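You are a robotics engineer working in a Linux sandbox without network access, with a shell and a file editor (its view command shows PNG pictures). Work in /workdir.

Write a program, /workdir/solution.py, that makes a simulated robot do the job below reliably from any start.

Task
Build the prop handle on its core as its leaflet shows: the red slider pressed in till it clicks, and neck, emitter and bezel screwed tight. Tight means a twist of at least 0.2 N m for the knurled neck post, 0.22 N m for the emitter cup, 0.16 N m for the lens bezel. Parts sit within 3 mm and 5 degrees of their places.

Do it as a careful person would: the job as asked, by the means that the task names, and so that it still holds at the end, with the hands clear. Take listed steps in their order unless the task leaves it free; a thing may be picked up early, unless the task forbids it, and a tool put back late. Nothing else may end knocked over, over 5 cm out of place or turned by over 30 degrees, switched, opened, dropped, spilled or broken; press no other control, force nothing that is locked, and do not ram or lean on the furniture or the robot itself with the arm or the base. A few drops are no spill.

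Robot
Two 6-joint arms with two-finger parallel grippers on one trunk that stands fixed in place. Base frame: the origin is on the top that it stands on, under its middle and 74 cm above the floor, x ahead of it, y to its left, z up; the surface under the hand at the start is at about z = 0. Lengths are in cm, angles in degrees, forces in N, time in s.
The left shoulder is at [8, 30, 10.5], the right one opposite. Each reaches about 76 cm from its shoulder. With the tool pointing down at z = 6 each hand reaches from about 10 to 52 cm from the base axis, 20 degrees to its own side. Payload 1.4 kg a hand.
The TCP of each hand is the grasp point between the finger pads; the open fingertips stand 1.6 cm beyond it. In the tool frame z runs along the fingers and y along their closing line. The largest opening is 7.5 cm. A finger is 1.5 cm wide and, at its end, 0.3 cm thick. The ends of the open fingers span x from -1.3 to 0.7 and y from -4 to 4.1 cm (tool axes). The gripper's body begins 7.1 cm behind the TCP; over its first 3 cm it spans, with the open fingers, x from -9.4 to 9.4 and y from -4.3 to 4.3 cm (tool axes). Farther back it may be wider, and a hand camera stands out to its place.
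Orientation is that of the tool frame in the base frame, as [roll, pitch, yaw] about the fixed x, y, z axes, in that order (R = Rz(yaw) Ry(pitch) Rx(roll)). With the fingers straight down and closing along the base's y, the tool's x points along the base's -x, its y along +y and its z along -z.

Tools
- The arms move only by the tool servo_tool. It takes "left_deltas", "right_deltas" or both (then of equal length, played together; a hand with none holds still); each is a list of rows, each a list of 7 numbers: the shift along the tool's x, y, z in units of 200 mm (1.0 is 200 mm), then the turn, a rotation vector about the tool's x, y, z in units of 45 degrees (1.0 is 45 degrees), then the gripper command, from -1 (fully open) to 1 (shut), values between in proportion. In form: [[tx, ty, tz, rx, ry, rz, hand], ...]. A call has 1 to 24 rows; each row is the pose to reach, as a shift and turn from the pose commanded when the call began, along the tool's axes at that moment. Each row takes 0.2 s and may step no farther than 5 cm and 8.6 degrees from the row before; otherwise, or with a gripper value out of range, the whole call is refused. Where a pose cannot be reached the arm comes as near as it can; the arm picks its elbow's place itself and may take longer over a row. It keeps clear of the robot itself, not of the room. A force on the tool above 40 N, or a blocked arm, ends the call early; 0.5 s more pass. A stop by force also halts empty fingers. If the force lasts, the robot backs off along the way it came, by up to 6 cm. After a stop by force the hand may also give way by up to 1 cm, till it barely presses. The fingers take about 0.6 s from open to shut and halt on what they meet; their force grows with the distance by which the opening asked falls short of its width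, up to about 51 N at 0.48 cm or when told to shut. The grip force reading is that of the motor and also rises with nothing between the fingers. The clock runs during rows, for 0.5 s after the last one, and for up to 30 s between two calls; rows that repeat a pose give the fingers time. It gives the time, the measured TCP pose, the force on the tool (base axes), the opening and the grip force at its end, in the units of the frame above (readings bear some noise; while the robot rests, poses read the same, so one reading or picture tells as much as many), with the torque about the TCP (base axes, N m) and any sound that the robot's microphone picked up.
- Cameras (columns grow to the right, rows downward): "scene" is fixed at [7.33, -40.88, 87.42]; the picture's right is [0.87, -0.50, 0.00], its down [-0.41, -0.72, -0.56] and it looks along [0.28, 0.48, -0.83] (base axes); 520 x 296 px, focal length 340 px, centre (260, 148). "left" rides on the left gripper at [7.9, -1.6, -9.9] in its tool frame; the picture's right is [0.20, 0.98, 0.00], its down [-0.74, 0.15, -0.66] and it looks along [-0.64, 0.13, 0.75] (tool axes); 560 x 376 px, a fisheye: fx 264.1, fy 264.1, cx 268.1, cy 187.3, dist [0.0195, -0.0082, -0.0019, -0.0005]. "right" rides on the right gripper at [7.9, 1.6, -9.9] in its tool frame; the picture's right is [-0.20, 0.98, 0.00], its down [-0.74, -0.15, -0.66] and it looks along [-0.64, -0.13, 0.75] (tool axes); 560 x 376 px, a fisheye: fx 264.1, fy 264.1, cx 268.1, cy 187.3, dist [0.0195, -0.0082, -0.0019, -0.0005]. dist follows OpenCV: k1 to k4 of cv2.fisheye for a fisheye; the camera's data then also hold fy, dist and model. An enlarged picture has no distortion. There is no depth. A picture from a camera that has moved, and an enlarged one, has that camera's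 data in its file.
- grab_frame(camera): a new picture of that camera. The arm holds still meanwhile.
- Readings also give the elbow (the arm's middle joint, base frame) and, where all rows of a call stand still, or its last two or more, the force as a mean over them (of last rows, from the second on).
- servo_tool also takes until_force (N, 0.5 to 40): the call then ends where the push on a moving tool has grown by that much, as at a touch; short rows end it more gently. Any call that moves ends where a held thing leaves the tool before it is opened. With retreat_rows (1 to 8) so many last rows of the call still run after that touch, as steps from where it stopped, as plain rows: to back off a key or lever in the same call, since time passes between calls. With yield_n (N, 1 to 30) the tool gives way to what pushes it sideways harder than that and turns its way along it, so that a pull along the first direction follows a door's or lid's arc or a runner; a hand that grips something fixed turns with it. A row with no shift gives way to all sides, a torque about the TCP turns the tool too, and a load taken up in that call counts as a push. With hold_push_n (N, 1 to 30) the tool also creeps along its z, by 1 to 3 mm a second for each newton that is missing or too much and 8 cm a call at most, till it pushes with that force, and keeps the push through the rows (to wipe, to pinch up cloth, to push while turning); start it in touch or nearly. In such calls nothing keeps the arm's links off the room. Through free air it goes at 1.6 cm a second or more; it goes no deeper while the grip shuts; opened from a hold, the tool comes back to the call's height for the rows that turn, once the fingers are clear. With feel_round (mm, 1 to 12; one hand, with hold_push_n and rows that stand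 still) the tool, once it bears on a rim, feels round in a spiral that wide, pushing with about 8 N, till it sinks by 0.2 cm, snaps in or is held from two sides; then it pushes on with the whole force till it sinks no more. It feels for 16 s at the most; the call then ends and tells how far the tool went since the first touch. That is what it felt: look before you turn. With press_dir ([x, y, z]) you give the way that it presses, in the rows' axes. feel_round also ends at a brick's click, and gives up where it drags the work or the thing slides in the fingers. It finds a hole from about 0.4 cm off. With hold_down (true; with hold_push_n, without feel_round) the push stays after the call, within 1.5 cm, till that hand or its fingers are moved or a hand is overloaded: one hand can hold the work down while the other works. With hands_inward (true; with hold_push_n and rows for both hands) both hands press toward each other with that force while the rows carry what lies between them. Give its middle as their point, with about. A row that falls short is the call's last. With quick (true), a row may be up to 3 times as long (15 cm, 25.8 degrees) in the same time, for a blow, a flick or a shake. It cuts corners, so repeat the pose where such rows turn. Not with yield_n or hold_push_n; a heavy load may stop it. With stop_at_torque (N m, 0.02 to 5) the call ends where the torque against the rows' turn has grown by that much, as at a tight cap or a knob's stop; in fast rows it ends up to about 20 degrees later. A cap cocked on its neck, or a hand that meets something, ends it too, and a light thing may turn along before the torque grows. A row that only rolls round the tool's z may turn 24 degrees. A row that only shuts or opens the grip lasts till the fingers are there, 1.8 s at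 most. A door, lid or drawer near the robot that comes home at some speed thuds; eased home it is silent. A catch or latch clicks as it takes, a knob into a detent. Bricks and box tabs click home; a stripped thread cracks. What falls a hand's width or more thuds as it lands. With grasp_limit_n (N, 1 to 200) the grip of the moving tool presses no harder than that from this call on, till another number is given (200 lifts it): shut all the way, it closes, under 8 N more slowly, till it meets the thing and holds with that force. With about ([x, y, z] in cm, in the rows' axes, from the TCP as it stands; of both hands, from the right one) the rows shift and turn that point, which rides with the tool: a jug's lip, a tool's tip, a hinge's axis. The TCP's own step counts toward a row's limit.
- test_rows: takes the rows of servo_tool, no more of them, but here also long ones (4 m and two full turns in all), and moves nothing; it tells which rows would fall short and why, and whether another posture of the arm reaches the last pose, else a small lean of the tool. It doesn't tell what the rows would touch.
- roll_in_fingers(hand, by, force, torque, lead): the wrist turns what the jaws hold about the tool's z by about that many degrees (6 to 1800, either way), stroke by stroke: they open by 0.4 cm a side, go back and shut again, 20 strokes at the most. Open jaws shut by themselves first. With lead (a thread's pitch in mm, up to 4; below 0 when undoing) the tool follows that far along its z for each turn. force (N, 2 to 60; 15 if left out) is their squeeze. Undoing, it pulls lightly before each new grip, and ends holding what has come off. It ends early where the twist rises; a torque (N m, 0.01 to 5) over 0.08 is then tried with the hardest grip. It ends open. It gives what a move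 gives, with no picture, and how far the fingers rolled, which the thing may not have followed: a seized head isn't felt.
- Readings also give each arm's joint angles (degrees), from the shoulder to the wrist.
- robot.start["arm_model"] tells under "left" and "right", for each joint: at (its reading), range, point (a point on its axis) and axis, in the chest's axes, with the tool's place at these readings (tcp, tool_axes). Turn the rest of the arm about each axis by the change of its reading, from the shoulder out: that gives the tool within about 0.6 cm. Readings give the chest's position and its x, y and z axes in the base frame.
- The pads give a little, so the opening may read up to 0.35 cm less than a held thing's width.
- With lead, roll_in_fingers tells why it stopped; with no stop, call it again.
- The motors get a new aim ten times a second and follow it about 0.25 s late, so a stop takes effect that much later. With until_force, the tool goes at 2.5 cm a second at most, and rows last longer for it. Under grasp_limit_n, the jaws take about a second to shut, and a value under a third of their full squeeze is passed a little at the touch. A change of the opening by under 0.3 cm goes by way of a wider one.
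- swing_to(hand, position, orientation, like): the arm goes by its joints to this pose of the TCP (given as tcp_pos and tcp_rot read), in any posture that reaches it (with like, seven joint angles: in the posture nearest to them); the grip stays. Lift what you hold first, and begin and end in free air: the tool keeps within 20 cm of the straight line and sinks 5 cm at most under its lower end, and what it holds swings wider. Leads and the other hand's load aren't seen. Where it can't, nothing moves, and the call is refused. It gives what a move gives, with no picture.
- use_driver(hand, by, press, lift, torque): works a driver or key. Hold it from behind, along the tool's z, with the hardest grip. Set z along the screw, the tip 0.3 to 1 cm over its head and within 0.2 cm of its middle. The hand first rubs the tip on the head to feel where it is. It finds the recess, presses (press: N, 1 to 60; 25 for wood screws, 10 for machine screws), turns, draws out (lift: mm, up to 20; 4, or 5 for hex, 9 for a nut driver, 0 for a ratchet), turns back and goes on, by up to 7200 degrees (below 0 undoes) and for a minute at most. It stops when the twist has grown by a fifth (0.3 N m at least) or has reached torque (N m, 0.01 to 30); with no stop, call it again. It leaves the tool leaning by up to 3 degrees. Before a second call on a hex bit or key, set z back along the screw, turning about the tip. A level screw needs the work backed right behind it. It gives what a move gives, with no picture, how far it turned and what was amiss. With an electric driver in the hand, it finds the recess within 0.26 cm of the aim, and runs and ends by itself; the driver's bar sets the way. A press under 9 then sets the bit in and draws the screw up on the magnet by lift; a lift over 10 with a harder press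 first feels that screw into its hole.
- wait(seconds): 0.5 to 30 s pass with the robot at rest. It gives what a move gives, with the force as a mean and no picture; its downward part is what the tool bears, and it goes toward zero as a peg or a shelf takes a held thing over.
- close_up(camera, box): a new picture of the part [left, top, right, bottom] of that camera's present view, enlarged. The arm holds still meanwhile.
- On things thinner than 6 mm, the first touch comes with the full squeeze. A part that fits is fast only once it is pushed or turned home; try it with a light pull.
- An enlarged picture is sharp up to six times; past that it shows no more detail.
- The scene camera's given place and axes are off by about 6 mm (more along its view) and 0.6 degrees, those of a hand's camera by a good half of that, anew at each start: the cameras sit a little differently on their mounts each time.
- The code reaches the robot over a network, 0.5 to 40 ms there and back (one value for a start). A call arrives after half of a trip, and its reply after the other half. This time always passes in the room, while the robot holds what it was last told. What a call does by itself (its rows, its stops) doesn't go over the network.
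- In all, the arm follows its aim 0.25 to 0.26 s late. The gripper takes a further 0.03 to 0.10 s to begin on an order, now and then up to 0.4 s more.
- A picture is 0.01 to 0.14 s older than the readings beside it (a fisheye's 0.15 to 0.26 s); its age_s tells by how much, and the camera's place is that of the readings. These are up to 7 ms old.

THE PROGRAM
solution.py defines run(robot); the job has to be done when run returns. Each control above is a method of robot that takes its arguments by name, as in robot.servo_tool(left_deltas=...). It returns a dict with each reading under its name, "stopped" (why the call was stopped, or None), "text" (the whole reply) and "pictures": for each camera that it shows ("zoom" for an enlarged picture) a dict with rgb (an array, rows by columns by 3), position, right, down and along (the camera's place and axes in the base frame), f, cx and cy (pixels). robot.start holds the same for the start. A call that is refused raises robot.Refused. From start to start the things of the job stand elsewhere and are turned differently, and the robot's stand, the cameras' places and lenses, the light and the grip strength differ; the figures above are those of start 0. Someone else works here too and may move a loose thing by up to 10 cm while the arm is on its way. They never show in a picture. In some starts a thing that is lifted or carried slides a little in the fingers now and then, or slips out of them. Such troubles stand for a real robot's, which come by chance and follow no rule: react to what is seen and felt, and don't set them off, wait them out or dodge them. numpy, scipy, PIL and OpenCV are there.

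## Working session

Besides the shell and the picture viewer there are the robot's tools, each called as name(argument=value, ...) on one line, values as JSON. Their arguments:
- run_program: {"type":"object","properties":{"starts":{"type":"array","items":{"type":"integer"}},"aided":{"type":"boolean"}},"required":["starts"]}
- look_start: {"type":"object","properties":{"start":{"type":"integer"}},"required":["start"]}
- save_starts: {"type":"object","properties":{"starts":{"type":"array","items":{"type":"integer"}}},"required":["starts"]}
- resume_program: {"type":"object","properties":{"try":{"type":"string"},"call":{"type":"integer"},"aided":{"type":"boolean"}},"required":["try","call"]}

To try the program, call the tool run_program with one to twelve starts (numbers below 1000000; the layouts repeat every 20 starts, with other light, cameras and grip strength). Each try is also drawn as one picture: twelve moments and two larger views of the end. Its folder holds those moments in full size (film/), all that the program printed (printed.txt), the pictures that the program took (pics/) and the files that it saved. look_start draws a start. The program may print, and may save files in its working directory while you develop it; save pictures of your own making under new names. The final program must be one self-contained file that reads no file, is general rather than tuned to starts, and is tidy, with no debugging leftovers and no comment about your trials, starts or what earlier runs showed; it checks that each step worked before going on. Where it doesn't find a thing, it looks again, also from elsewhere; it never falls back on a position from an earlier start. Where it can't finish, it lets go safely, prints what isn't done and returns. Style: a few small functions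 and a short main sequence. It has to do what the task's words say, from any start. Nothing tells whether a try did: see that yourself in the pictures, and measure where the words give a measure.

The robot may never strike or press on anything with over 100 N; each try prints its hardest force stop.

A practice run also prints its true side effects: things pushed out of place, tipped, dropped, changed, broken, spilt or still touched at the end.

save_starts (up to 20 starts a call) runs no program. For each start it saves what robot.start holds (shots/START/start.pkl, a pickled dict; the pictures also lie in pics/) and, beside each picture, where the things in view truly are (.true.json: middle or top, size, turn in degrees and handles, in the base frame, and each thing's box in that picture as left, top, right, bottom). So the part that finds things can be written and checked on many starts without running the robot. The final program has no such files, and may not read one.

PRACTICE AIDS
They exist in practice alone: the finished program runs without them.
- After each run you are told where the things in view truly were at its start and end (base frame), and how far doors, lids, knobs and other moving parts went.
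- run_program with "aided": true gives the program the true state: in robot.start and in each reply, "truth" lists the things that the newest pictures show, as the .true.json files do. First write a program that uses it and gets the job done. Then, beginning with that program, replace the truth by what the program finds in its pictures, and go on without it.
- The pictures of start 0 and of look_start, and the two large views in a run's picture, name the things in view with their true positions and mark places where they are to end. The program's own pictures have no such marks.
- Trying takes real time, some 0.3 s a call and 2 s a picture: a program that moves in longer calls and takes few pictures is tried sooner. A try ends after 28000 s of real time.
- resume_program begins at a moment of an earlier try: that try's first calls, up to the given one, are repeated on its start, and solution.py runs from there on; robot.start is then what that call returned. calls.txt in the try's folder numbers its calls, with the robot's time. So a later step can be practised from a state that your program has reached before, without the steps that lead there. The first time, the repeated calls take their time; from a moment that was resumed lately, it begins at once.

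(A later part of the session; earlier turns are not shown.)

run_program(starts=[20,21,22,23,25,26,28,29,31,32,33,34], aided=true)

```text
start 20: the program crashed; ended at 88 s after 37 calls; force stops 0; side effects: none; picture: runs/024_start20/film.png
truly, at the start (base frame, cm): belt ring middle [34.3, 14.1, 2.3], turned -90.0 degrees; ribbed collar middle [42.1, 30.0, 2.5], turned -90.0 degrees; leather grip ring middle [26.5, 22.5, 2.8], turned -90.0 degrees; brass spacer middle [34.3, 37.5, 2.3], turned -90.0 degrees; leather grip ring middle [42.1, 15.0, 2.8], turned -90.0 degrees; brass spacer middle [26.5, 30.0, 2.3], turned -90.0 degrees; leather grip ring middle [34.3, 22.5, 2.8], turned -90.0 degrees; brass spacer middle [26.5, 15.0, 2.3], turned -90.0 degrees; leather grip ring middle [42.1, 22.5, 2.8], turned -90.0 degrees; switch housing middle [33.6, 30.0, 4.1], turned -90.0 degrees; copper ring middle [26.5, -22.6, 2.4], turned -90.0 degrees; small cooling fin middle [26.5, -7.0, 2.5], turned -90.0 degrees; medium cooling fin middle [42.1, -22.6, 2.5], turned -90.0 degrees; large cooling fin middle [34.3, -7.0, 2.5], turned -90.0 degrees; lamp module middle [51.5, -21.6, 2.4], turned 124.0 degrees; green lens middle [46.7, 0.0, 2.2], turned 127.0 degrees
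truly, at the end (base frame, cm): belt ring middle [34.3, 14.1, 2.3], turned -90.0 degrees; ribbed collar middle [42.1, 30.0, 2.5], turned -90.0 degrees; leather grip ring middle [26.5, 22.5, 2.8], turned -90.0 degrees; brass spacer middle [34.3, 37.5, 2.3], turned -90.0 degrees; leather grip ring middle [42.1, 15.0, 2.8], turned -90.0 degrees; brass spacer middle [26.5, 30.0, 2.3], turned -90.0 degrees; leather grip ring middle [34.3, 22.5, 2.8], turned -90.0 degrees; brass spacer middle [26.5, 15.0, 2.3], turned -90.0 degrees; leather grip ring middle [42.1, 22.5, 2.8], turned -90.0 degrees; switch housing middle [33.6, 30.0, 4.1], turned -90.0 degrees; copper ring middle [26.5, -22.6, 2.4], turned -90.0 degrees; small cooling fin middle [26.5, -7.0, 2.5], turned -90.0 degrees; medium cooling fin middle [42.1, -22.6, 2.5], turned -90.0 degrees; large cooling fin middle [34.3, -7.0, 2.5], turned -90.0 degrees; lamp module middle [51.5, -21.6, 2.4], turned 124.0 degrees; green lens middle [46.7, 0.0, 2.2], turned 127.0 degrees
Traceback (most recent call last):
  File "solution.py", line 1330, in run
    try: w.search(['lamp','lens','bezel'])
         ~~~~~~~~^^^^^^^^^^^^^^^^^^^^^^^^^
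  File "solution.py", line 969, in search
    self.spot(arm, names)
    ~~~~~~~~~^^^^^^^^^^^^
  File "solution.py", line 976, in spot
    arm.register(view, self.kit.landmarks(), blockers)
    ~~~~~~~~~~~~^^^^^^^^^^^^^^^^^^^^^^^^^^^^^^^^^^^^^^
  File "solution.py", line 653, in register
    fit = Fit([view], bodies, view.eye, J @ self.model.C @ J.T + rest, blockers)
  File "solution.py", line 1253, in _fit
    pickle.dump(dict(views=[slim(v) for v in views],bodies=bslim(bodies),origin=origin,C=C,blockers=bslim(blockers),x=self.x,score=self.score),open(f'fits/{n:03d}.pkl','wb'))
                                                                                                    ~~~~~^^^^^^^^^^
  File "solution.py", line 1243, in bslim
    def bslim(bs): return [(b.name,b.T.copy()) for b in bs]
                            ^^^^^^
AttributeError: 'Spheres' object has no attribute 'name'

start 21: the program crashed; ended at 96 s after 40 calls; force stops 0; side effects: none; picture: runs/024_start21/film.png
truly, at the start (base frame, cm): belt ring middle [34.3, 19.1, 2.3], turned -90.0 degrees; ribbed collar middle [42.1, 35.0, 2.5], turned -90.0 degrees; leather grip ring middle [26.5, 27.5, 2.8], turned -90.0 degrees; brass spacer middle [34.3, 42.5, 2.3], turned -90.0 degrees; leather grip ring middle [42.1, 20.0, 2.8], turned -90.0 degrees; brass spacer middle [26.5, 35.0, 2.3], turned -90.0 degrees; leather grip ring middle [34.3, 27.5, 2.8], turned -90.0 degrees; brass spacer middle [26.5, 20.0, 2.3], turned -90.0 degrees; leather grip ring middle [42.1, 27.5, 2.8], turned -90.0 degrees; switch housing middle [33.6, 35.0, 4.1], turned -90.0 degrees; copper ring middle [26.5, -17.6, 2.4], turned -90.0 degrees; small cooling fin middle [26.5, -2.0, 2.5], turned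 -90.0 degrees; medium cooling fin middle [42.1, -17.6, 2.5], turned -90.0 degrees; large cooling fin middle [34.3, -2.0, 2.5], turned -90.0 degrees; lamp module middle [47.7, -19.0, 2.4], turned 52.0 degrees; green lens middle [16.5, 9.0, 1.0], turned 102.0 degrees
truly, at the end (base frame, cm): belt ring middle [34.3, 19.1, 2.3], turned -90.0 degrees; ribbed collar middle [42.1, 35.0, 2.5], turned -90.0 degrees; leather grip ring middle [26.5, 27.5, 2.8], turned -90.0 degrees; brass spacer middle [34.3, 42.5, 2.3], turned -90.0 degrees; leather grip ring middle [42.1, 20.0, 2.8], turned -90.0 degrees; brass spacer middle [26.5, 35.0, 2.3], turned -90.0 degrees; leather grip ring middle [34.3, 27.5, 2.8], turned -90.0 degrees; brass spacer middle [26.5, 20.0, 2.3], turned -90.0 degrees; leather grip ring middle [42.1, 27.5, 2.8], turned -90.0 degrees; switch housing middle [33.6, 35.0, 4.1], turned -90.0 degrees; copper ring middle [26.5, -17.6, 2.4], turned -90.0 degrees; small cooling fin middle [26.5, -2.0, 2.5], turned -90.0 degrees; medium cooling fin middle [42.1, -17.6, 2.5], turned -90.0 degrees; large cooling fin middle [34.3, -2.0, 2.5], turned -90.0 degrees; lamp module middle [47.7, -19.0, 2.4], turned 52.0 degrees; green lens middle [16.5, 9.0, 1.0], turned 102.0 degrees
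Traceback (most recent call last):
  File "solution.py", line 1330, in run
    try: w.search(['lamp','lens','bezel'])
         ~~~~~~~~^^^^^^^^^^^^^^^^^^^^^^^^^
  File "solution.py", line 969, in search
    self.spot(arm, names)
    ~~~~~~~~~^^^^^^^^^^^^
  File "solution.py", line 976, in spot
    arm.register(view, self.kit.landmarks(), blockers)
    ~~~~~~~~~~~~^^^^^^^^^^^^^^^^^^^^^^^^^^^^^^^^^^^^^^
  File "solution.py", line 653, in register
    fit = Fit([view], bodies, view.eye, J @ self.model.C @ J.T + rest, blockers)
  File "solution.py", line 1253, in _fit
    pickle.dump(dict(views=[slim(v) for v in views],bodies=bslim(bodies),origin=origin,C=C,blockers=bslim(blockers),x=self.x,score=self.score),open(f'fits/{n:03d}.pkl','wb'))
                                                                                                    ~~~~~^^^^^^^^^^
  File "solution.py", line 1243, in bslim
    def bslim(bs): return [(b.name,b.T.copy()) for b in bs]
                            ^^^^^^
AttributeError: 'Spheres' object has no attribute 'name'

start 22: the program crashed; ended at 84 s after 36 calls; force stops 0; side effects: none; picture: runs/024_start22/film.png
truly, at the start (base frame, cm): belt ring middle [29.3, 4.1, 2.3], turned -90.0 degrees; ribbed collar middle [37.1, 20.0, 2.5], turned -90.0 degrees; leather grip ring middle [21.5, 12.5, 2.8], turned -90.0 degrees; brass spacer middle [29.3, 27.5, 2.3], turned -90.0 degrees; leather grip ring middle [37.1, 5.0, 2.8], turned -90.0 degrees; brass spacer middle [21.5, 20.0, 2.3], turned -90.0 degrees; leather grip ring middle [29.3, 12.5, 2.8], turned -90.0 degrees; brass spacer middle [21.5, 5.0, 2.3], turned -90.0 degrees; leather grip ring middle [37.1, 12.5, 2.8], turned -90.0 degrees; switch housing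 middle [28.6, 20.0, 4.1], turned -90.0 degrees; copper ring middle [21.5, -32.6, 2.4], turned -90.0 degrees; medium cooling fin middle [37.1, -32.6, 2.5], turned -90.0 degrees; large cooling fin middle [29.3, -17.0, 2.5], turned -90.0 degrees; switch slider middle [37.1, -17.0, 3.0], turned -90.0 degrees; knurled neck post middle [29.3, -24.8, 4.9], turned -90.0 degrees; emitter cup middle [37.1, -24.8, 3.6], turned -90.0 degrees
truly, at the end (base frame, cm): belt ring middle [29.3, 4.1, 2.3], turned -90.0 degrees; ribbed collar middle [37.1, 20.0, 2.5], turned -90.0 degrees; leather grip ring middle [21.5, 12.5, 2.8], turned -90.0 degrees; brass spacer middle [29.3, 27.5, 2.3], turned -90.0 degrees; leather grip ring middle [37.1, 5.0, 2.8], turned -90.0 degrees; brass spacer middle [21.5, 20.0, 2.3], turned -90.0 degrees; leather grip ring middle [29.3, 12.5, 2.8], turned -90.0 degrees; brass spacer middle [21.5, 5.0, 2.3], turned -90.0 degrees; leather grip ring middle [37.1, 12.5, 2.8], turned -90.0 degrees; switch housing middle [28.6, 20.0, 4.1], turned -90.0 degrees; copper ring middle [21.5, -32.6, 2.4], turned -90.0 degrees; small cooling fin middle [21.5, -17.0, 2.5], turned -90.0 degrees; medium cooling fin middle [37.1, -32.6, 2.5], turned -90.0 degrees; large cooling fin middle [29.3, -17.0, 2.5], turned -90.0 degrees; lamp module middle [12.3, -0.2, 1.2], turned -103.0 degrees; green lens middle [18.6, -8.5, 2.2], turned 99.0 degrees
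Traceback (most recent call last):
  File "solution.py", line 1330, in run
    try: w.search(['lamp','lens','bezel'])
         ~~~~~~~~^^^^^^^^^^^^^^^^^^^^^^^^^
  File "solution.py", line 969, in search
    self.spot(arm, names)
    ~~~~~~~~~^^^^^^^^^^^^
  File "solution.py", line 976, in spot
    arm.register(view, self.kit.landmarks(), blockers)
    ~~~~~~~~~~~~^^^^^^^^^^^^^^^^^^^^^^^^^^^^^^^^^^^^^^
  File "solution.py", line 653, in register
    fit = Fit([view], bodies, view.eye, J @ self.model.C @ J.T + rest, blockers)
  File "solution.py", line 1253, in _fit
    pickle.dump(dict(views=[slim(v) for v in views],bodies=bslim(bodies),origin=origin,C=C,blockers=bslim(blockers),x=self.x,score=self.score),open(f'fits/{n:03d}.pkl','wb'))
                                                                                                    ~~~~~^^^^^^^^^^
  File "solution.py", line 1243, in bslim
    def bslim(bs): return [(b.name,b.T.copy()) for b in bs]
                            ^^^^^^
AttributeError: 'Spheres' object has no attribute 'name'

start 23: the program crashed; ended at 89 s after 37 calls; force stops 0; side effects: none; picture: runs/024_start23/film.png
truly, at the start (base frame, cm): belt ring middle [29.3, 14.1, 2.3], turned -90.0 degrees; ribbed collar middle [37.1, 30.0, 2.5], turned -90.0 degrees; leather grip ring middle [21.5, 22.5, 2.8], turned -90.0 degrees; brass spacer middle [29.3, 37.5, 2.3], turned -90.0 degrees; leather grip ring middle [37.1, 15.0, 2.8], turned -90.0 degrees; brass spacer middle [21.5, 30.0, 2.3], turned -90.0 degrees; leather grip ring middle [29.3, 22.5, 2.8], turned -90.0 degrees; brass spacer middle [21.5, 15.0, 2.3], turned -90.0 degrees; leather grip ring middle [37.1, 22.5, 2.8], turned -90.0 degrees; switch housing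 middle [28.6, 30.0, 4.1], turned -90.0 degrees; copper ring middle [21.5, -22.6, 2.4], turned -90.0 degrees; small cooling fin middle [21.5, -7.0, 2.5], turned -90.0 degrees; medium cooling fin middle [37.1, -22.6, 2.5], turned -90.0 degrees; large cooling fin middle [29.3, -7.0, 2.5], turned -90.0 degrees; lamp module middle [14.0, -13.7, 1.2], turned 144.0 degrees; green lens middle [36.4, 5.7, 2.2], turned 71.0 degrees
truly, at the end (base frame, cm): belt ring middle [29.3, 14.1, 2.3], turned -90.0 degrees; ribbed collar middle [37.1, 30.0, 2.5], turned -90.0 degrees; leather grip ring middle [21.5, 22.5, 2.8], turned -90.0 degrees; brass spacer middle [29.3, 37.5, 2.3], turned -90.0 degrees; leather grip ring middle [37.1, 15.0, 2.8], turned -90.0 degrees; brass spacer middle [21.5, 30.0, 2.3], turned -90.0 degrees; leather grip ring middle [29.3, 22.5, 2.8], turned -90.0 degrees; brass spacer middle [21.5, 15.0, 2.3], turned -90.0 degrees; leather grip ring middle [37.1, 22.5, 2.8], turned -90.0 degrees; switch housing middle [28.6, 30.0, 4.1], turned -90.0 degrees; copper ring middle [21.5, -22.6, 2.4], turned -90.0 degrees; small cooling fin middle [21.5, -7.0, 2.5], turned -90.0 degrees; medium cooling fin middle [37.1, -22.6, 2.5], turned -90.0 degrees; large cooling fin middle [29.3, -7.0, 2.5], turned -90.0 degrees; lamp module middle [14.0, -13.7, 1.2], turned 144.0 degrees; green lens middle [36.4, 5.7, 2.2], turned 71.0 degrees
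Traceback (most recent call last):
  File "solution.py", line 1330, in run
    try: w.search(['lamp','lens','bezel'])
         ~~~~~~~~^^^^^^^^^^^^^^^^^^^^^^^^^
  File "solution.py", line 969, in search
    self.spot(arm, names)
    ~~~~~~~~~^^^^^^^^^^^^
  File "solution.py", line 976, in spot
    arm.register(view, self.kit.landmarks(), blockers)
    ~~~~~~~~~~~~^^^^^^^^^^^^^^^^^^^^^^^^^^^^^^^^^^^^^^
  File "solution.py", line 653, in register
    fit = Fit([view], bodies, view.eye, J @ self.model.C @ J.T + rest, blockers)
  File "solution.py", line 1253, in _fit
    pickle.dump(dict(views=[slim(v) for v in views],bodies=bslim(bodies),origin=origin,C=C,blockers=bslim(blockers),x=self.x,score=self.score),open(f'fits/{n:03d}.pkl','wb'))
                                                                                                    ~~~~~^^^^^^^^^^
  File "solution.py", line 1243, in bslim
    def bslim(bs): return [(b.name,b.T.copy()) for b in bs]
                            ^^^^^^
AttributeError: 'Spheres' object has no attribute 'name'

start 25: the program crashed; ended at 88 s after 37 calls; force stops 0; side effects: none; picture: runs/024_start25/film.png
truly, at the start (base frame, cm): belt ring middle [34.3, 14.1, 2.3], turned -90.0 degrees; ribbed collar middle [42.1, 30.0, 2.5], turned -90.0 degrees; leather grip ring middle [26.5, 22.5, 2.8], turned -90.0 degrees; brass spacer middle [34.3, 37.5, 2.3], turned -90.0 degrees; leather grip ring middle [42.1, 15.0, 2.8], turned -90.0 degrees; brass spacer middle [26.5, 30.0, 2.3], turned -90.0 degrees; leather grip ring middle [34.3, 22.5, 2.8], turned -90.0 degrees; brass spacer middle [26.5, 15.0, 2.3], turned -90.0 degrees; leather grip ring middle [42.1, 22.5, 2.8], turned -90.0 degrees; switch housing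 middle [33.6, 30.0, 4.1], turned -90.0 degrees; copper ring middle [26.5, -22.6, 2.4], turned -90.0 degrees; small cooling fin middle [26.5, -7.0, 2.5], turned -90.0 degrees; medium cooling fin middle [42.1, -22.6, 2.5], turned -90.0 degrees; large cooling fin middle [34.3, -7.0, 2.5], turned -90.0 degrees; lamp module middle [35.0, -28.9, 2.4], turned -126.0 degrees; green lens middle [18.4, -19.1, 1.0], turned 48.0 degrees
truly, at the end (base frame, cm): belt ring middle [34.3, 14.1, 2.3], turned -90.0 degrees; ribbed collar middle [42.1, 30.0, 2.5], turned -90.0 degrees; leather grip ring middle [26.5, 22.5, 2.8], turned -90.0 degrees; brass spacer middle [34.3, 37.5, 2.3], turned -90.0 degrees; leather grip ring middle [42.1, 15.0, 2.8], turned -90.0 degrees; brass spacer middle [26.5, 30.0, 2.3], turned -90.0 degrees; leather grip ring middle [34.3, 22.5, 2.8], turned -90.0 degrees; brass spacer middle [26.5, 15.0, 2.3], turned -90.0 degrees; leather grip ring middle [42.1, 22.5, 2.8], turned -90.0 degrees; switch housing middle [33.6, 30.0, 4.1], turned -90.0 degrees; copper ring middle [26.5, -22.6, 2.4], turned -90.0 degrees; small cooling fin middle [26.5, -7.0, 2.5], turned -90.0 degrees; medium cooling fin middle [42.1, -22.6, 2.5], turned -90.0 degrees; large cooling fin middle [34.3, -7.0, 2.5], turned -90.0 degrees; lamp module middle [35.0, -28.9, 2.4], turned -126.0 degrees; green lens middle [18.4, -19.1, 1.0], turned 48.0 degrees
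Traceback (most recent call last):
  File "solution.py", line 1330, in run
    try: w.search(['lamp','lens','bezel'])
         ~~~~~~~~^^^^^^^^^^^^^^^^^^^^^^^^^
  File "solution.py", line 969, in search
    self.spot(arm, names)
    ~~~~~~~~~^^^^^^^^^^^^
  File "solution.py", line 976, in spot
    arm.register(view, self.kit.landmarks(), blockers)
    ~~~~~~~~~~~~^^^^^^^^^^^^^^^^^^^^^^^^^^^^^^^^^^^^^^
  File "solution.py", line 653, in register
    fit = Fit([view], bodies, view.eye, J @ self.model.C @ J.T + rest, blockers)
  File "solution.py", line 1253, in _fit
    pickle.dump(dict(views=[slim(v) for v in views],bodies=bslim(bodies),origin=origin,C=C,blockers=bslim(blockers),x=self.x,score=self.score),open(f'fits/{n:03d}.pkl','wb'))
                                                                                                    ~~~~~^^^^^^^^^^
  File "solution.py", line 1243, in bslim
    def bslim(bs): return [(b.name,b.T.copy()) for b in bs]
                            ^^^^^^
AttributeError: 'Spheres' object has no attribute 'name'

start 26: the program crashed; ended at 87 s after 36 calls; force stops 0; side effects: none; picture: runs/024_start26/film.png
truly, at the start (base frame, cm): belt ring middle [29.3, 9.1, 2.3], turned -90.0 degrees; ribbed collar middle [37.1, 25.0, 2.5], turned -90.0 degrees; leather grip ring middle [21.5, 17.5, 2.8], turned -90.0 degrees; brass spacer middle [29.3, 32.5, 2.3], turned -90.0 degrees; leather grip ring middle [37.1, 10.0, 2.8], turned -90.0 degrees; brass spacer middle [21.5, 25.0, 2.3], turned -90.0 degrees; leather grip ring middle [29.3, 17.5, 2.8], turned -90.0 degrees; brass spacer middle [21.5, 10.0, 2.3], turned -90.0 degrees; leather grip ring middle [37.1, 17.5, 2.8], turned -90.0 degrees; switch housing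 middle [28.6, 25.0, 4.1], turned -90.0 degrees; copper ring middle [21.5, -27.6, 2.4], turned -90.0 degrees; small cooling fin middle [21.5, -12.0, 2.5], turned -90.0 degrees; medium cooling fin middle [37.1, -27.6, 2.5], turned -90.0 degrees; large cooling fin middle [29.3, -12.0, 2.5], turned -90.0 degrees; lamp module middle [11.5, -18.0, 1.2], turned 146.0 degrees; green lens middle [12.2, -0.7, 1.0], turned -77.0 degrees
truly, at the end (base frame, cm): belt ring middle [29.3, 9.1, 2.3], turned -90.0 degrees; ribbed collar middle [37.1, 25.0, 2.5], turned -90.0 degrees; leather grip ring middle [21.5, 17.5, 2.8], turned -90.0 degrees; brass spacer middle [29.3, 32.5, 2.3], turned -90.0 degrees; leather grip ring middle [37.1, 10.0, 2.8], turned -90.0 degrees; brass spacer middle [21.5, 25.0, 2.3], turned -90.0 degrees; leather grip ring middle [29.3, 17.5, 2.8], turned -90.0 degrees; brass spacer middle [21.5, 10.0, 2.3], turned -90.0 degrees; leather grip ring middle [37.1, 17.5, 2.8], turned -90.0 degrees; switch housing middle [28.6, 25.0, 4.1], turned -90.0 degrees; copper ring middle [21.5, -27.6, 2.4], turned -90.0 degrees; small cooling fin middle [21.5, -12.0, 2.5], turned -90.0 degrees; medium cooling fin middle [37.1, -27.6, 2.5], turned -90.0 degrees; large cooling fin middle [29.3, -12.0, 2.5], turned -90.0 degrees; lamp module middle [11.5, -18.0, 1.2], turned 146.0 degrees; green lens middle [12.2, -0.7, 1.0], turned -77.0 degrees
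Traceback (most recent call last):
  File "solution.py", line 1330, in run
    try: w.search(['lamp','lens','bezel'])
         ~~~~~~~~^^^^^^^^^^^^^^^^^^^^^^^^^
  File "solution.py", line 969, in search
    self.spot(arm, names)
    ~~~~~~~~~^^^^^^^^^^^^
  File "solution.py", line 976, in spot
    arm.register(view, self.kit.landmarks(), blockers)
    ~~~~~~~~~~~~^^^^^^^^^^^^^^^^^^^^^^^^^^^^^^^^^^^^^^
  File "solution.py", line 653, in register
    fit = Fit([view], bodies, view.eye, J @ self.model.C @ J.T + rest, blockers)
  File "solution.py", line 1253, in _fit
    pickle.dump(dict(views=[slim(v) for v in views],bodies=bslim(bodies),origin=origin,C=C,blockers=bslim(blockers),x=self.x,score=self.score),open(f'fits/{n:03d}.pkl','wb'))
                                                                                                    ~~~~~^^^^^^^^^^
  File "solution.py", line 1243, in bslim
    def bslim(bs): return [(b.name,b.T.copy()) for b in bs]
                            ^^^^^^
AttributeError: 'Spheres' object has no attribute 'name'

start 28: the program crashed; ended at 85 s after 36 calls; force stops 0; side effects: none; picture: runs/024_start28/film.png
truly, at the start (base frame, cm): belt ring middle [29.3, 9.1, 2.3], turned -90.0 degrees; ribbed collar middle [37.1, 25.0, 2.5], turned -90.0 degrees; leather grip ring middle [21.5, 17.5, 2.8], turned -90.0 degrees; brass spacer middle [29.3, 32.5, 2.3], turned -90.0 degrees; leather grip ring middle [37.1, 10.0, 2.8], turned -90.0 degrees; brass spacer middle [21.5, 25.0, 2.3], turned -90.0 degrees; leather grip ring middle [29.3, 17.5, 2.8], turned -90.0 degrees; brass spacer middle [21.5, 10.0, 2.3], turned -90.0 degrees; leather grip ring middle [37.1, 17.5, 2.8], turned -90.0 degrees; switch housing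 middle [28.6, 25.0, 4.1], turned -90.0 degrees; copper ring middle [21.5, -27.6, 2.4], turned -90.0 degrees; small cooling fin middle [21.5, -12.0, 2.5], turned -90.0 degrees; medium cooling fin middle [37.1, -27.6, 2.5], turned -90.0 degrees; large cooling fin middle [29.3, -12.0, 2.5], turned -90.0 degrees; lamp module middle [39.3, -34.9, 2.4], turned -142.0 degrees; green lens middle [41.5, -7.3, 2.2], turned -63.0 degrees
truly, at the end (base frame, cm): belt ring middle [29.3, 9.1, 2.3], turned -90.0 degrees; ribbed collar middle [37.1, 25.0, 2.5], turned -90.0 degrees; leather grip ring middle [21.5, 17.5, 2.8], turned -90.0 degrees; brass spacer middle [29.3, 32.5, 2.3], turned -90.0 degrees; leather grip ring middle [37.1, 10.0, 2.8], turned -90.0 degrees; brass spacer middle [21.5, 25.0, 2.3], turned -90.0 degrees; leather grip ring middle [29.3, 17.5, 2.8], turned -90.0 degrees; brass spacer middle [21.5, 10.0, 2.3], turned -90.0 degrees; leather grip ring middle [37.1, 17.5, 2.8], turned -90.0 degrees; switch housing middle [28.6, 25.0, 4.1], turned -90.0 degrees; copper ring middle [21.5, -27.6, 2.4], turned -90.0 degrees; small cooling fin middle [21.5, -12.0, 2.5], turned -90.0 degrees; medium cooling fin middle [37.1, -27.6, 2.5], turned -90.0 degrees; large cooling fin middle [29.3, -12.0, 2.5], turned -90.0 degrees; lamp module middle [39.3, -34.9, 2.4], turned -142.0 degrees; green lens middle [41.5, -7.3, 2.2], turned -63.0 degrees
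Traceback (most recent call last):
  File "solution.py", line 1330, in run
    try: w.search(['lamp','lens','bezel'])
         ~~~~~~~~^^^^^^^^^^^^^^^^^^^^^^^^^
  File "solution.py", line 969, in search
    self.spot(arm, names)
    ~~~~~~~~~^^^^^^^^^^^^
  File "solution.py", line 976, in spot
    arm.register(view, self.kit.landmarks(), blockers)
    ~~~~~~~~~~~~^^^^^^^^^^^^^^^^^^^^^^^^^^^^^^^^^^^^^^
  File "solution.py", line 653, in register
    fit = Fit([view], bodies, view.eye, J @ self.model.C @ J.T + rest, blockers)
  File "solution.py", line 1253, in _fit
    pickle.dump(dict(views=[slim(v) for v in views],bodies=bslim(bodies),origin=origin,C=C,blockers=bslim(blockers),x=self.x,score=self.score),open(f'fits/{n:03d}.pkl','wb'))
                                                                                                    ~~~~~^^^^^^^^^^
  File "solution.py", line 1243, in bslim
    def bslim(bs): return [(b.name,b.T.copy()) for b in bs]
                            ^^^^^^
AttributeError: 'Spheres' object has no attribute 'name'

start 29: the program crashed; ended at 2 s after 4 calls; force stops 0; side effects: none; picture: runs/024_start29/film.png
truly, at the start (base frame, cm): belt ring middle [34.3, 9.1, 2.3], turned -90.0 degrees; ribbed collar middle [42.1, 25.0, 2.5], turned -90.0 degrees; leather grip ring middle [26.5, 17.5, 2.8], turned -90.0 degrees; brass spacer middle [34.3, 32.5, 2.3], turned -90.0 degrees; leather grip ring middle [42.1, 10.0, 2.8], turned -90.0 degrees; brass spacer middle [26.5, 25.0, 2.3], turned -90.0 degrees; leather grip ring middle [34.3, 17.5, 2.8], turned -90.0 degrees; brass spacer middle [26.5, 10.0, 2.3], turned -90.0 degrees; leather grip ring middle [42.1, 17.5, 2.8], turned -90.0 degrees; switch housing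 middle [33.6, 25.0, 4.1], turned -90.0 degrees; copper ring middle [26.5, -27.6, 2.4], turned -90.0 degrees; small cooling fin middle [26.5, -12.0, 2.5], turned -90.0 degrees; medium cooling fin middle [42.1, -27.6, 2.5], turned -90.0 degrees; large cooling fin middle [34.3, -12.0, 2.5], turned -90.0 degrees; lamp module middle [34.3, -46.6, 1.3], turned -10.0 degrees; green lens middle [24.6, -36.7, 2.2], turned 143.0 degrees
truly, at the end (base frame, cm): belt ring middle [34.3, 9.1, 2.3], turned -90.0 degrees; ribbed collar middle [42.1, 25.0, 2.5], turned -90.0 degrees; leather grip ring middle [26.5, 17.5, 2.8], turned -90.0 degrees; brass spacer middle [34.3, 32.5, 2.3], turned -90.0 degrees; leather grip ring middle [42.1, 10.0, 2.8], turned -90.0 degrees; brass spacer middle [26.5, 25.0, 2.3], turned -90.0 degrees; leather grip ring middle [34.3, 17.5, 2.8], turned -90.0 degrees; brass spacer middle [26.5, 10.0, 2.3], turned -90.0 degrees; leather grip ring middle [42.1, 17.5, 2.8], turned -90.0 degrees; switch housing middle [33.6, 25.0, 4.1], turned -90.0 degrees; copper ring middle [26.5, -27.6, 2.4], turned -90.0 degrees; small cooling fin middle [26.5, -12.0, 2.5], turned -90.0 degrees; medium cooling fin middle [42.1, -27.6, 2.5], turned -90.0 degrees; large cooling fin middle [34.3, -12.0, 2.5], turned -90.0 degrees; lamp module middle [34.3, -46.6, 1.3], turned -10.0 degrees; green lens middle [24.6, -36.7, 2.2], turned 143.0 degrees
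Traceback (most recent call last):
  File "solution.py", line 1324, in run
    robot=Spy(robot); w=Workshop(robot); core=w.kit.stack[0]
                        ~~~~~~~~^^^^^^^
  File "solution.py", line 920, in __init__
    self.robot, self.kit = robot, find_kit(robot)
                                  ~~~~~~~~^^^^^^^
  File "solution.py", line 790, in find_kit
    raise Trouble('the kit is not to be seen')
<run_path>.Trouble: the kit is not to be seen

start 31: the program crashed; ended at 88 s after 36 calls; force stops 0; side effects: none; picture: runs/024_start31/film.png
truly, at the start (base frame, cm): belt ring middle [34.3, 14.1, 2.3], turned -90.0 degrees; ribbed collar middle [42.1, 30.0, 2.5], turned -90.0 degrees; leather grip ring middle [26.5, 22.5, 2.8], turned -90.0 degrees; brass spacer middle [34.3, 37.5, 2.3], turned -90.0 degrees; leather grip ring middle [42.1, 15.0, 2.8], turned -90.0 degrees; brass spacer middle [26.5, 30.0, 2.3], turned -90.0 degrees; leather grip ring middle [34.3, 22.5, 2.8], turned -90.0 degrees; brass spacer middle [26.5, 15.0, 2.3], turned -90.0 degrees; leather grip ring middle [42.1, 22.5, 2.8], turned -90.0 degrees; switch housing middle [33.6, 30.0, 4.1], turned -90.0 degrees; copper ring middle [26.5, -22.6, 2.4], turned -90.0 degrees; small cooling fin middle [26.5, -7.0, 2.5], turned -90.0 degrees; medium cooling fin middle [42.1, -22.6, 2.5], turned -90.0 degrees; large cooling fin middle [34.3, -7.0, 2.5], turned -90.0 degrees; lamp module middle [28.8, -37.7, 2.4], turned 22.0 degrees; green lens middle [21.3, -13.7, 2.2], turned -38.0 degrees
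truly, at the end (base frame, cm): belt ring middle [34.3, 14.1, 2.3], turned -90.0 degrees; ribbed collar middle [42.1, 30.0, 2.5], turned -90.0 degrees; leather grip ring middle [26.5, 22.5, 2.8], turned -90.0 degrees; brass spacer middle [34.3, 37.5, 2.3], turned -90.0 degrees; leather grip ring middle [42.1, 15.0, 2.8], turned -90.0 degrees; brass spacer middle [26.5, 30.0, 2.3], turned -90.0 degrees; leather grip ring middle [34.3, 22.5, 2.8], turned -90.0 degrees; brass spacer middle [26.5, 15.0, 2.3], turned -90.0 degrees; leather grip ring middle [42.1, 22.5, 2.8], turned -90.0 degrees; switch housing middle [33.6, 30.0, 4.1], turned -90.0 degrees; copper ring middle [26.5, -22.6, 2.4], turned -90.0 degrees; small cooling fin middle [26.5, -7.0, 2.5], turned -90.0 degrees; medium cooling fin middle [42.1, -22.6, 2.5], turned -90.0 degrees; large cooling fin middle [34.3, -7.0, 2.5], turned -90.0 degrees; lamp module middle [28.8, -37.7, 2.4], turned 22.0 degrees; green lens middle [21.3, -13.7, 2.2], turned -38.0 degrees
Traceback (most recent call last):
  File "solution.py", line 1330, in run
    try: w.search(['lamp','lens','bezel'])
         ~~~~~~~~^^^^^^^^^^^^^^^^^^^^^^^^^
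  File "solution.py", line 969, in search
    self.spot(arm, names)
    ~~~~~~~~~^^^^^^^^^^^^
  File "solution.py", line 976, in spot
    arm.register(view, self.kit.landmarks(), blockers)
    ~~~~~~~~~~~~^^^^^^^^^^^^^^^^^^^^^^^^^^^^^^^^^^^^^^
  File "solution.py", line 653, in register
    fit = Fit([view], bodies, view.eye, J @ self.model.C @ J.T + rest, blockers)
  File "solution.py", line 1253, in _fit
    pickle.dump(dict(views=[slim(v) for v in views],bodies=bslim(bodies),origin=origin,C=C,blockers=bslim(blockers),x=self.x,score=self.score),open(f'fits/{n:03d}.pkl','wb'))
                                                                                                    ~~~~~^^^^^^^^^^
  File "solution.py", line 1243, in bslim
    def bslim(bs): return [(b.name,b.T.copy()) for b in bs]
                            ^^^^^^
AttributeError: 'Spheres' object has no attribute 'name'

start 32: the program crashed; ended at 98 s after 41 calls; force stops 0; side effects: none; picture: runs/024_start32/film.png
truly, at the start (base frame, cm): belt ring middle [34.3, 19.1, 2.3], turned -90.0 degrees; ribbed collar middle [42.1, 35.0, 2.5], turned -90.0 degrees; leather grip ring middle [26.5, 27.5, 2.8], turned -90.0 degrees; brass spacer middle [34.3, 42.5, 2.3], turned -90.0 degrees; leather grip ring middle [42.1, 20.0, 2.8], turned -90.0 degrees; brass spacer middle [26.5, 35.0, 2.3], turned -90.0 degrees; leather grip ring middle [34.3, 27.5, 2.8], turned -90.0 degrees; brass spacer middle [26.5, 20.0, 2.3], turned -90.0 degrees; leather grip ring middle [42.1, 27.5, 2.8], turned -90.0 degrees; switch housing middle [33.6, 35.0, 4.1], turned -90.0 degrees; copper ring middle [26.5, -17.6, 2.4], turned -90.0 degrees; small cooling fin middle [26.5, -2.0, 2.5], turned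 -90.0 degrees; medium cooling fin middle [42.1, -17.6, 2.5], turned -90.0 degrees; large cooling fin middle [34.3, -2.0, 2.5], turned -90.0 degrees; lamp module middle [23.4, 13.4, 2.4], turned -87.0 degrees; green lens middle [21.4, -0.7, 2.2], turned 128.0 degrees
truly, at the end (base frame, cm): belt ring middle [34.3, 19.1, 2.3], turned -90.0 degrees; ribbed collar middle [42.1, 35.0, 2.5], turned -90.0 degrees; leather grip ring middle [26.5, 27.5, 2.8], turned -90.0 degrees; brass spacer middle [34.3, 42.5, 2.3], turned -90.0 degrees; leather grip ring middle [42.1, 20.0, 2.8], turned -90.0 degrees; brass spacer middle [26.5, 35.0, 2.3], turned -90.0 degrees; leather grip ring middle [34.3, 27.5, 2.8], turned -90.0 degrees; brass spacer middle [26.5, 20.0, 2.3], turned -90.0 degrees; leather grip ring middle [42.1, 27.5, 2.8], turned -90.0 degrees; switch housing middle [33.6, 35.0, 4.1], turned -90.0 degrees; copper ring middle [26.5, -17.6, 2.4], turned -90.0 degrees; small cooling fin middle [26.5, -2.0, 2.5], turned -90.0 degrees; medium cooling fin middle [42.1, -17.6, 2.5], turned -90.0 degrees; large cooling fin middle [34.3, -2.0, 2.5], turned -90.0 degrees; lamp module middle [23.4, 13.4, 2.4], turned -87.0 degrees; green lens middle [21.4, -0.7, 2.2], turned 128.0 degrees
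Traceback (most recent call last):
  File "solution.py", line 1330, in run
    try: w.search(['lamp','lens','bezel'])
         ~~~~~~~~^^^^^^^^^^^^^^^^^^^^^^^^^
  File "solution.py", line 969, in search
    self.spot(arm, names)
    ~~~~~~~~~^^^^^^^^^^^^
  File "solution.py", line 976, in spot
    arm.register(view, self.kit.landmarks(), blockers)
    ~~~~~~~~~~~~^^^^^^^^^^^^^^^^^^^^^^^^^^^^^^^^^^^^^^
  File "solution.py", line 653, in register
    fit = Fit([view], bodies, view.eye, J @ self.model.C @ J.T + rest, blockers)
  File "solution.py", line 1253, in _fit
    pickle.dump(dict(views=[slim(v) for v in views],bodies=bslim(bodies),origin=origin,C=C,blockers=bslim(blockers),x=self.x,score=self.score),open(f'fits/{n:03d}.pkl','wb'))
                                                                                                    ~~~~~^^^^^^^^^^
  File "solution.py", line 1243, in bslim
    def bslim(bs): return [(b.name,b.T.copy()) for b in bs]
                            ^^^^^^
AttributeError: 'Spheres' object has no attribute 'name'

start 33: the program crashed; ended at 103 s after 42 calls; force stops 0; side effects: none; picture: runs/024_start33/film.png
truly, at the start (base frame, cm): belt ring middle [34.3, 24.1, 2.3], turned -90.0 degrees; ribbed collar middle [42.1, 40.0, 2.5], turned -90.0 degrees; leather grip ring middle [26.5, 32.5, 2.8], turned -90.0 degrees; brass spacer middle [34.3, 47.5, 2.3], turned -90.0 degrees; leather grip ring middle [42.1, 25.0, 2.8], turned -90.0 degrees; brass spacer middle [26.5, 40.0, 2.3], turned -90.0 degrees; leather grip ring middle [34.3, 32.5, 2.8], turned -90.0 degrees; brass spacer middle [26.5, 25.0, 2.3], turned -90.0 degrees; leather grip ring middle [42.1, 32.5, 2.8], turned -90.0 degrees; switch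 housing middle [33.6, 40.0, 4.1], turned -90.0 degrees; copper ring middle [26.5, -12.6, 2.4], turned -90.0 degrees; medium cooling fin middle [42.1, -12.6, 2.5], turned -90.0 degrees; large cooling fin middle [34.3, 3.0, 2.5], turned -90.0 degrees; lamp module middle [47.4, -7.1, 2.4], turned 19.0 degrees; switch slider middle [42.1, 3.0, 3.0], turned -90.0 degrees; knurled neck post middle [34.3, -4.8, 4.9], turned -90.0 degrees
truly, at the end (base frame, cm): belt ring middle [34.3, 24.1, 2.3], turned -90.0 degrees; ribbed collar middle [42.1, 40.0, 2.5], turned -90.0 degrees; leather grip ring middle [26.5, 32.5, 2.8], turned -90.0 degrees; brass spacer middle [34.3, 47.5, 2.3], turned -90.0 degrees; leather grip ring middle [42.1, 25.0, 2.8], turned -90.0 degrees; brass spacer middle [26.5, 40.0, 2.3], turned -90.0 degrees; leather grip ring middle [34.3, 32.5, 2.8], turned -90.0 degrees; brass spacer middle [26.5, 25.0, 2.3], turned -90.0 degrees; leather grip ring middle [42.1, 32.5, 2.8], turned -90.0 degrees; switch housing middle [33.6, 40.0, 4.1], turned -90.0 degrees; copper ring middle [26.5, -12.6, 2.4], turned -90.0 degrees; small cooling fin middle [26.5, 3.0, 2.5], turned -90.0 degrees; medium cooling fin middle [42.1, -12.6, 2.5], turned -90.0 degrees; large cooling fin middle [34.3, 3.0, 2.5], turned -90.0 degrees; lamp module middle [47.4, -7.1, 2.4], turned 19.0 degrees; green lens middle [17.7, 9.6, 1.0], turned 84.0 degrees
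Traceback (most recent call last):
  File "solution.py", line 1330, in run
    try: w.search(['lamp','lens','bezel'])
         ~~~~~~~~^^^^^^^^^^^^^^^^^^^^^^^^^
  File "solution.py", line 969, in search
    self.spot(arm, names)
    ~~~~~~~~~^^^^^^^^^^^^
  File "solution.py", line 976, in spot
    arm.register(view, self.kit.landmarks(), blockers)
    ~~~~~~~~~~~~^^^^^^^^^^^^^^^^^^^^^^^^^^^^^^^^^^^^^^
  File "solution.py", line 653, in register
    fit = Fit([view], bodies, view.eye, J @ self.model.C @ J.T + rest, blockers)
  File "solution.py", line 1253, in _fit
    pickle.dump(dict(views=[slim(v) for v in views],bodies=bslim(bodies),origin=origin,C=C,blockers=bslim(blockers),x=self.x,score=self.score),open(f'fits/{n:03d}.pkl','wb'))
                                                                                                    ~~~~~^^^^^^^^^^
  File "solution.py", line 1243, in bslim
    def bslim(bs): return [(b.name,b.T.copy()) for b in bs]
                            ^^^^^^
AttributeError: 'Spheres' object has no attribute 'name'

start 34: the program crashed; ended at 89 s after 37 calls; force stops 0; side effects: none; picture: runs/024_start34/film.png
truly, at the start (base frame, cm): belt ring middle [34.3, 14.1, 2.3], turned -90.0 degrees; ribbed collar middle [42.1, 30.0, 2.5], turned -90.0 degrees; leather grip ring middle [26.5, 22.5, 2.8], turned -90.0 degrees; brass spacer middle [34.3, 37.5, 2.3], turned -90.0 degrees; leather grip ring middle [42.1, 15.0, 2.8], turned -90.0 degrees; brass spacer middle [26.5, 30.0, 2.3], turned -90.0 degrees; leather grip ring middle [34.3, 22.5, 2.8], turned -90.0 degrees; brass spacer middle [26.5, 15.0, 2.3], turned -90.0 degrees; leather grip ring middle [42.1, 22.5, 2.8], turned -90.0 degrees; switch housing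 middle [33.6, 30.0, 4.1], turned -90.0 degrees; copper ring middle [26.5, -22.6, 2.4], turned -90.0 degrees; small cooling fin middle [26.5, -7.0, 2.5], turned -90.0 degrees; medium cooling fin middle [42.1, -22.6, 2.5], turned -90.0 degrees; large cooling fin middle [34.3, -7.0, 2.5], turned -90.0 degrees; lamp module middle [40.7, 6.4, 2.4], turned -151.0 degrees; green lens middle [43.3, -32.7, 2.2], turned -43.0 degrees
truly, at the end (base frame, cm): belt ring middle [34.3, 14.1, 2.3], turned -90.0 degrees; ribbed collar middle [42.1, 30.0, 2.5], turned -90.0 degrees; leather grip ring middle [26.5, 22.5, 2.8], turned -90.0 degrees; brass spacer middle [34.3, 37.5, 2.3], turned -90.0 degrees; leather grip ring middle [42.1, 15.0, 2.8], turned -90.0 degrees; brass spacer middle [26.5, 30.0, 2.3], turned -90.0 degrees; leather grip ring middle [34.3, 22.5, 2.8], turned -90.0 degrees; brass spacer middle [26.5, 15.0, 2.3], turned -90.0 degrees; leather grip ring middle [42.1, 22.5, 2.8], turned -90.0 degrees; switch housing middle [33.6, 30.0, 4.1], turned -90.0 degrees; copper ring middle [26.5, -22.6, 2.4], turned -90.0 degrees; small cooling fin middle [26.5, -7.0, 2.5], turned -90.0 degrees; medium cooling fin middle [42.1, -22.6, 2.5], turned -90.0 degrees; large cooling fin middle [34.3, -7.0, 2.5], turned -90.0 degrees; lamp module middle [40.7, 6.4, 2.4], turned -151.0 degrees; green lens middle [43.3, -32.7, 2.2], turned -43.0 degrees
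Traceback (most recent call last):
  File "solution.py", line 1330, in run
    try: w.search(['lamp','lens','bezel'])
         ~~~~~~~~^^^^^^^^^^^^^^^^^^^^^^^^^
  File "solution.py", line 969, in search
    self.spot(arm, names)
    ~~~~~~~~~^^^^^^^^^^^^
  File "solution.py", line 976, in spot
    arm.register(view, self.kit.landmarks(), blockers)
    ~~~~~~~~~~~~^^^^^^^^^^^^^^^^^^^^^^^^^^^^^^^^^^^^^^
  File "solution.py", line 653, in register
    fit = Fit([view], bodies, view.eye, J @ self.model.C @ J.T + rest, blockers)
  File "solution.py", line 1253, in _fit
    pickle.dump(dict(views=[slim(v) for v in views],bodies=bslim(bodies),origin=origin,C=C,blockers=bslim(blockers),x=self.x,score=self.score),open(f'fits/{n:03d}.pkl','wb'))
                                                                                                    ~~~~~^^^^^^^^^^
  File "solution.py", line 1243, in bslim
    def bslim(bs): return [(b.name,b.T.copy()) for b in bs]
                            ^^^^^^
AttributeError: 'Spheres' object has no attribute 'name'
```

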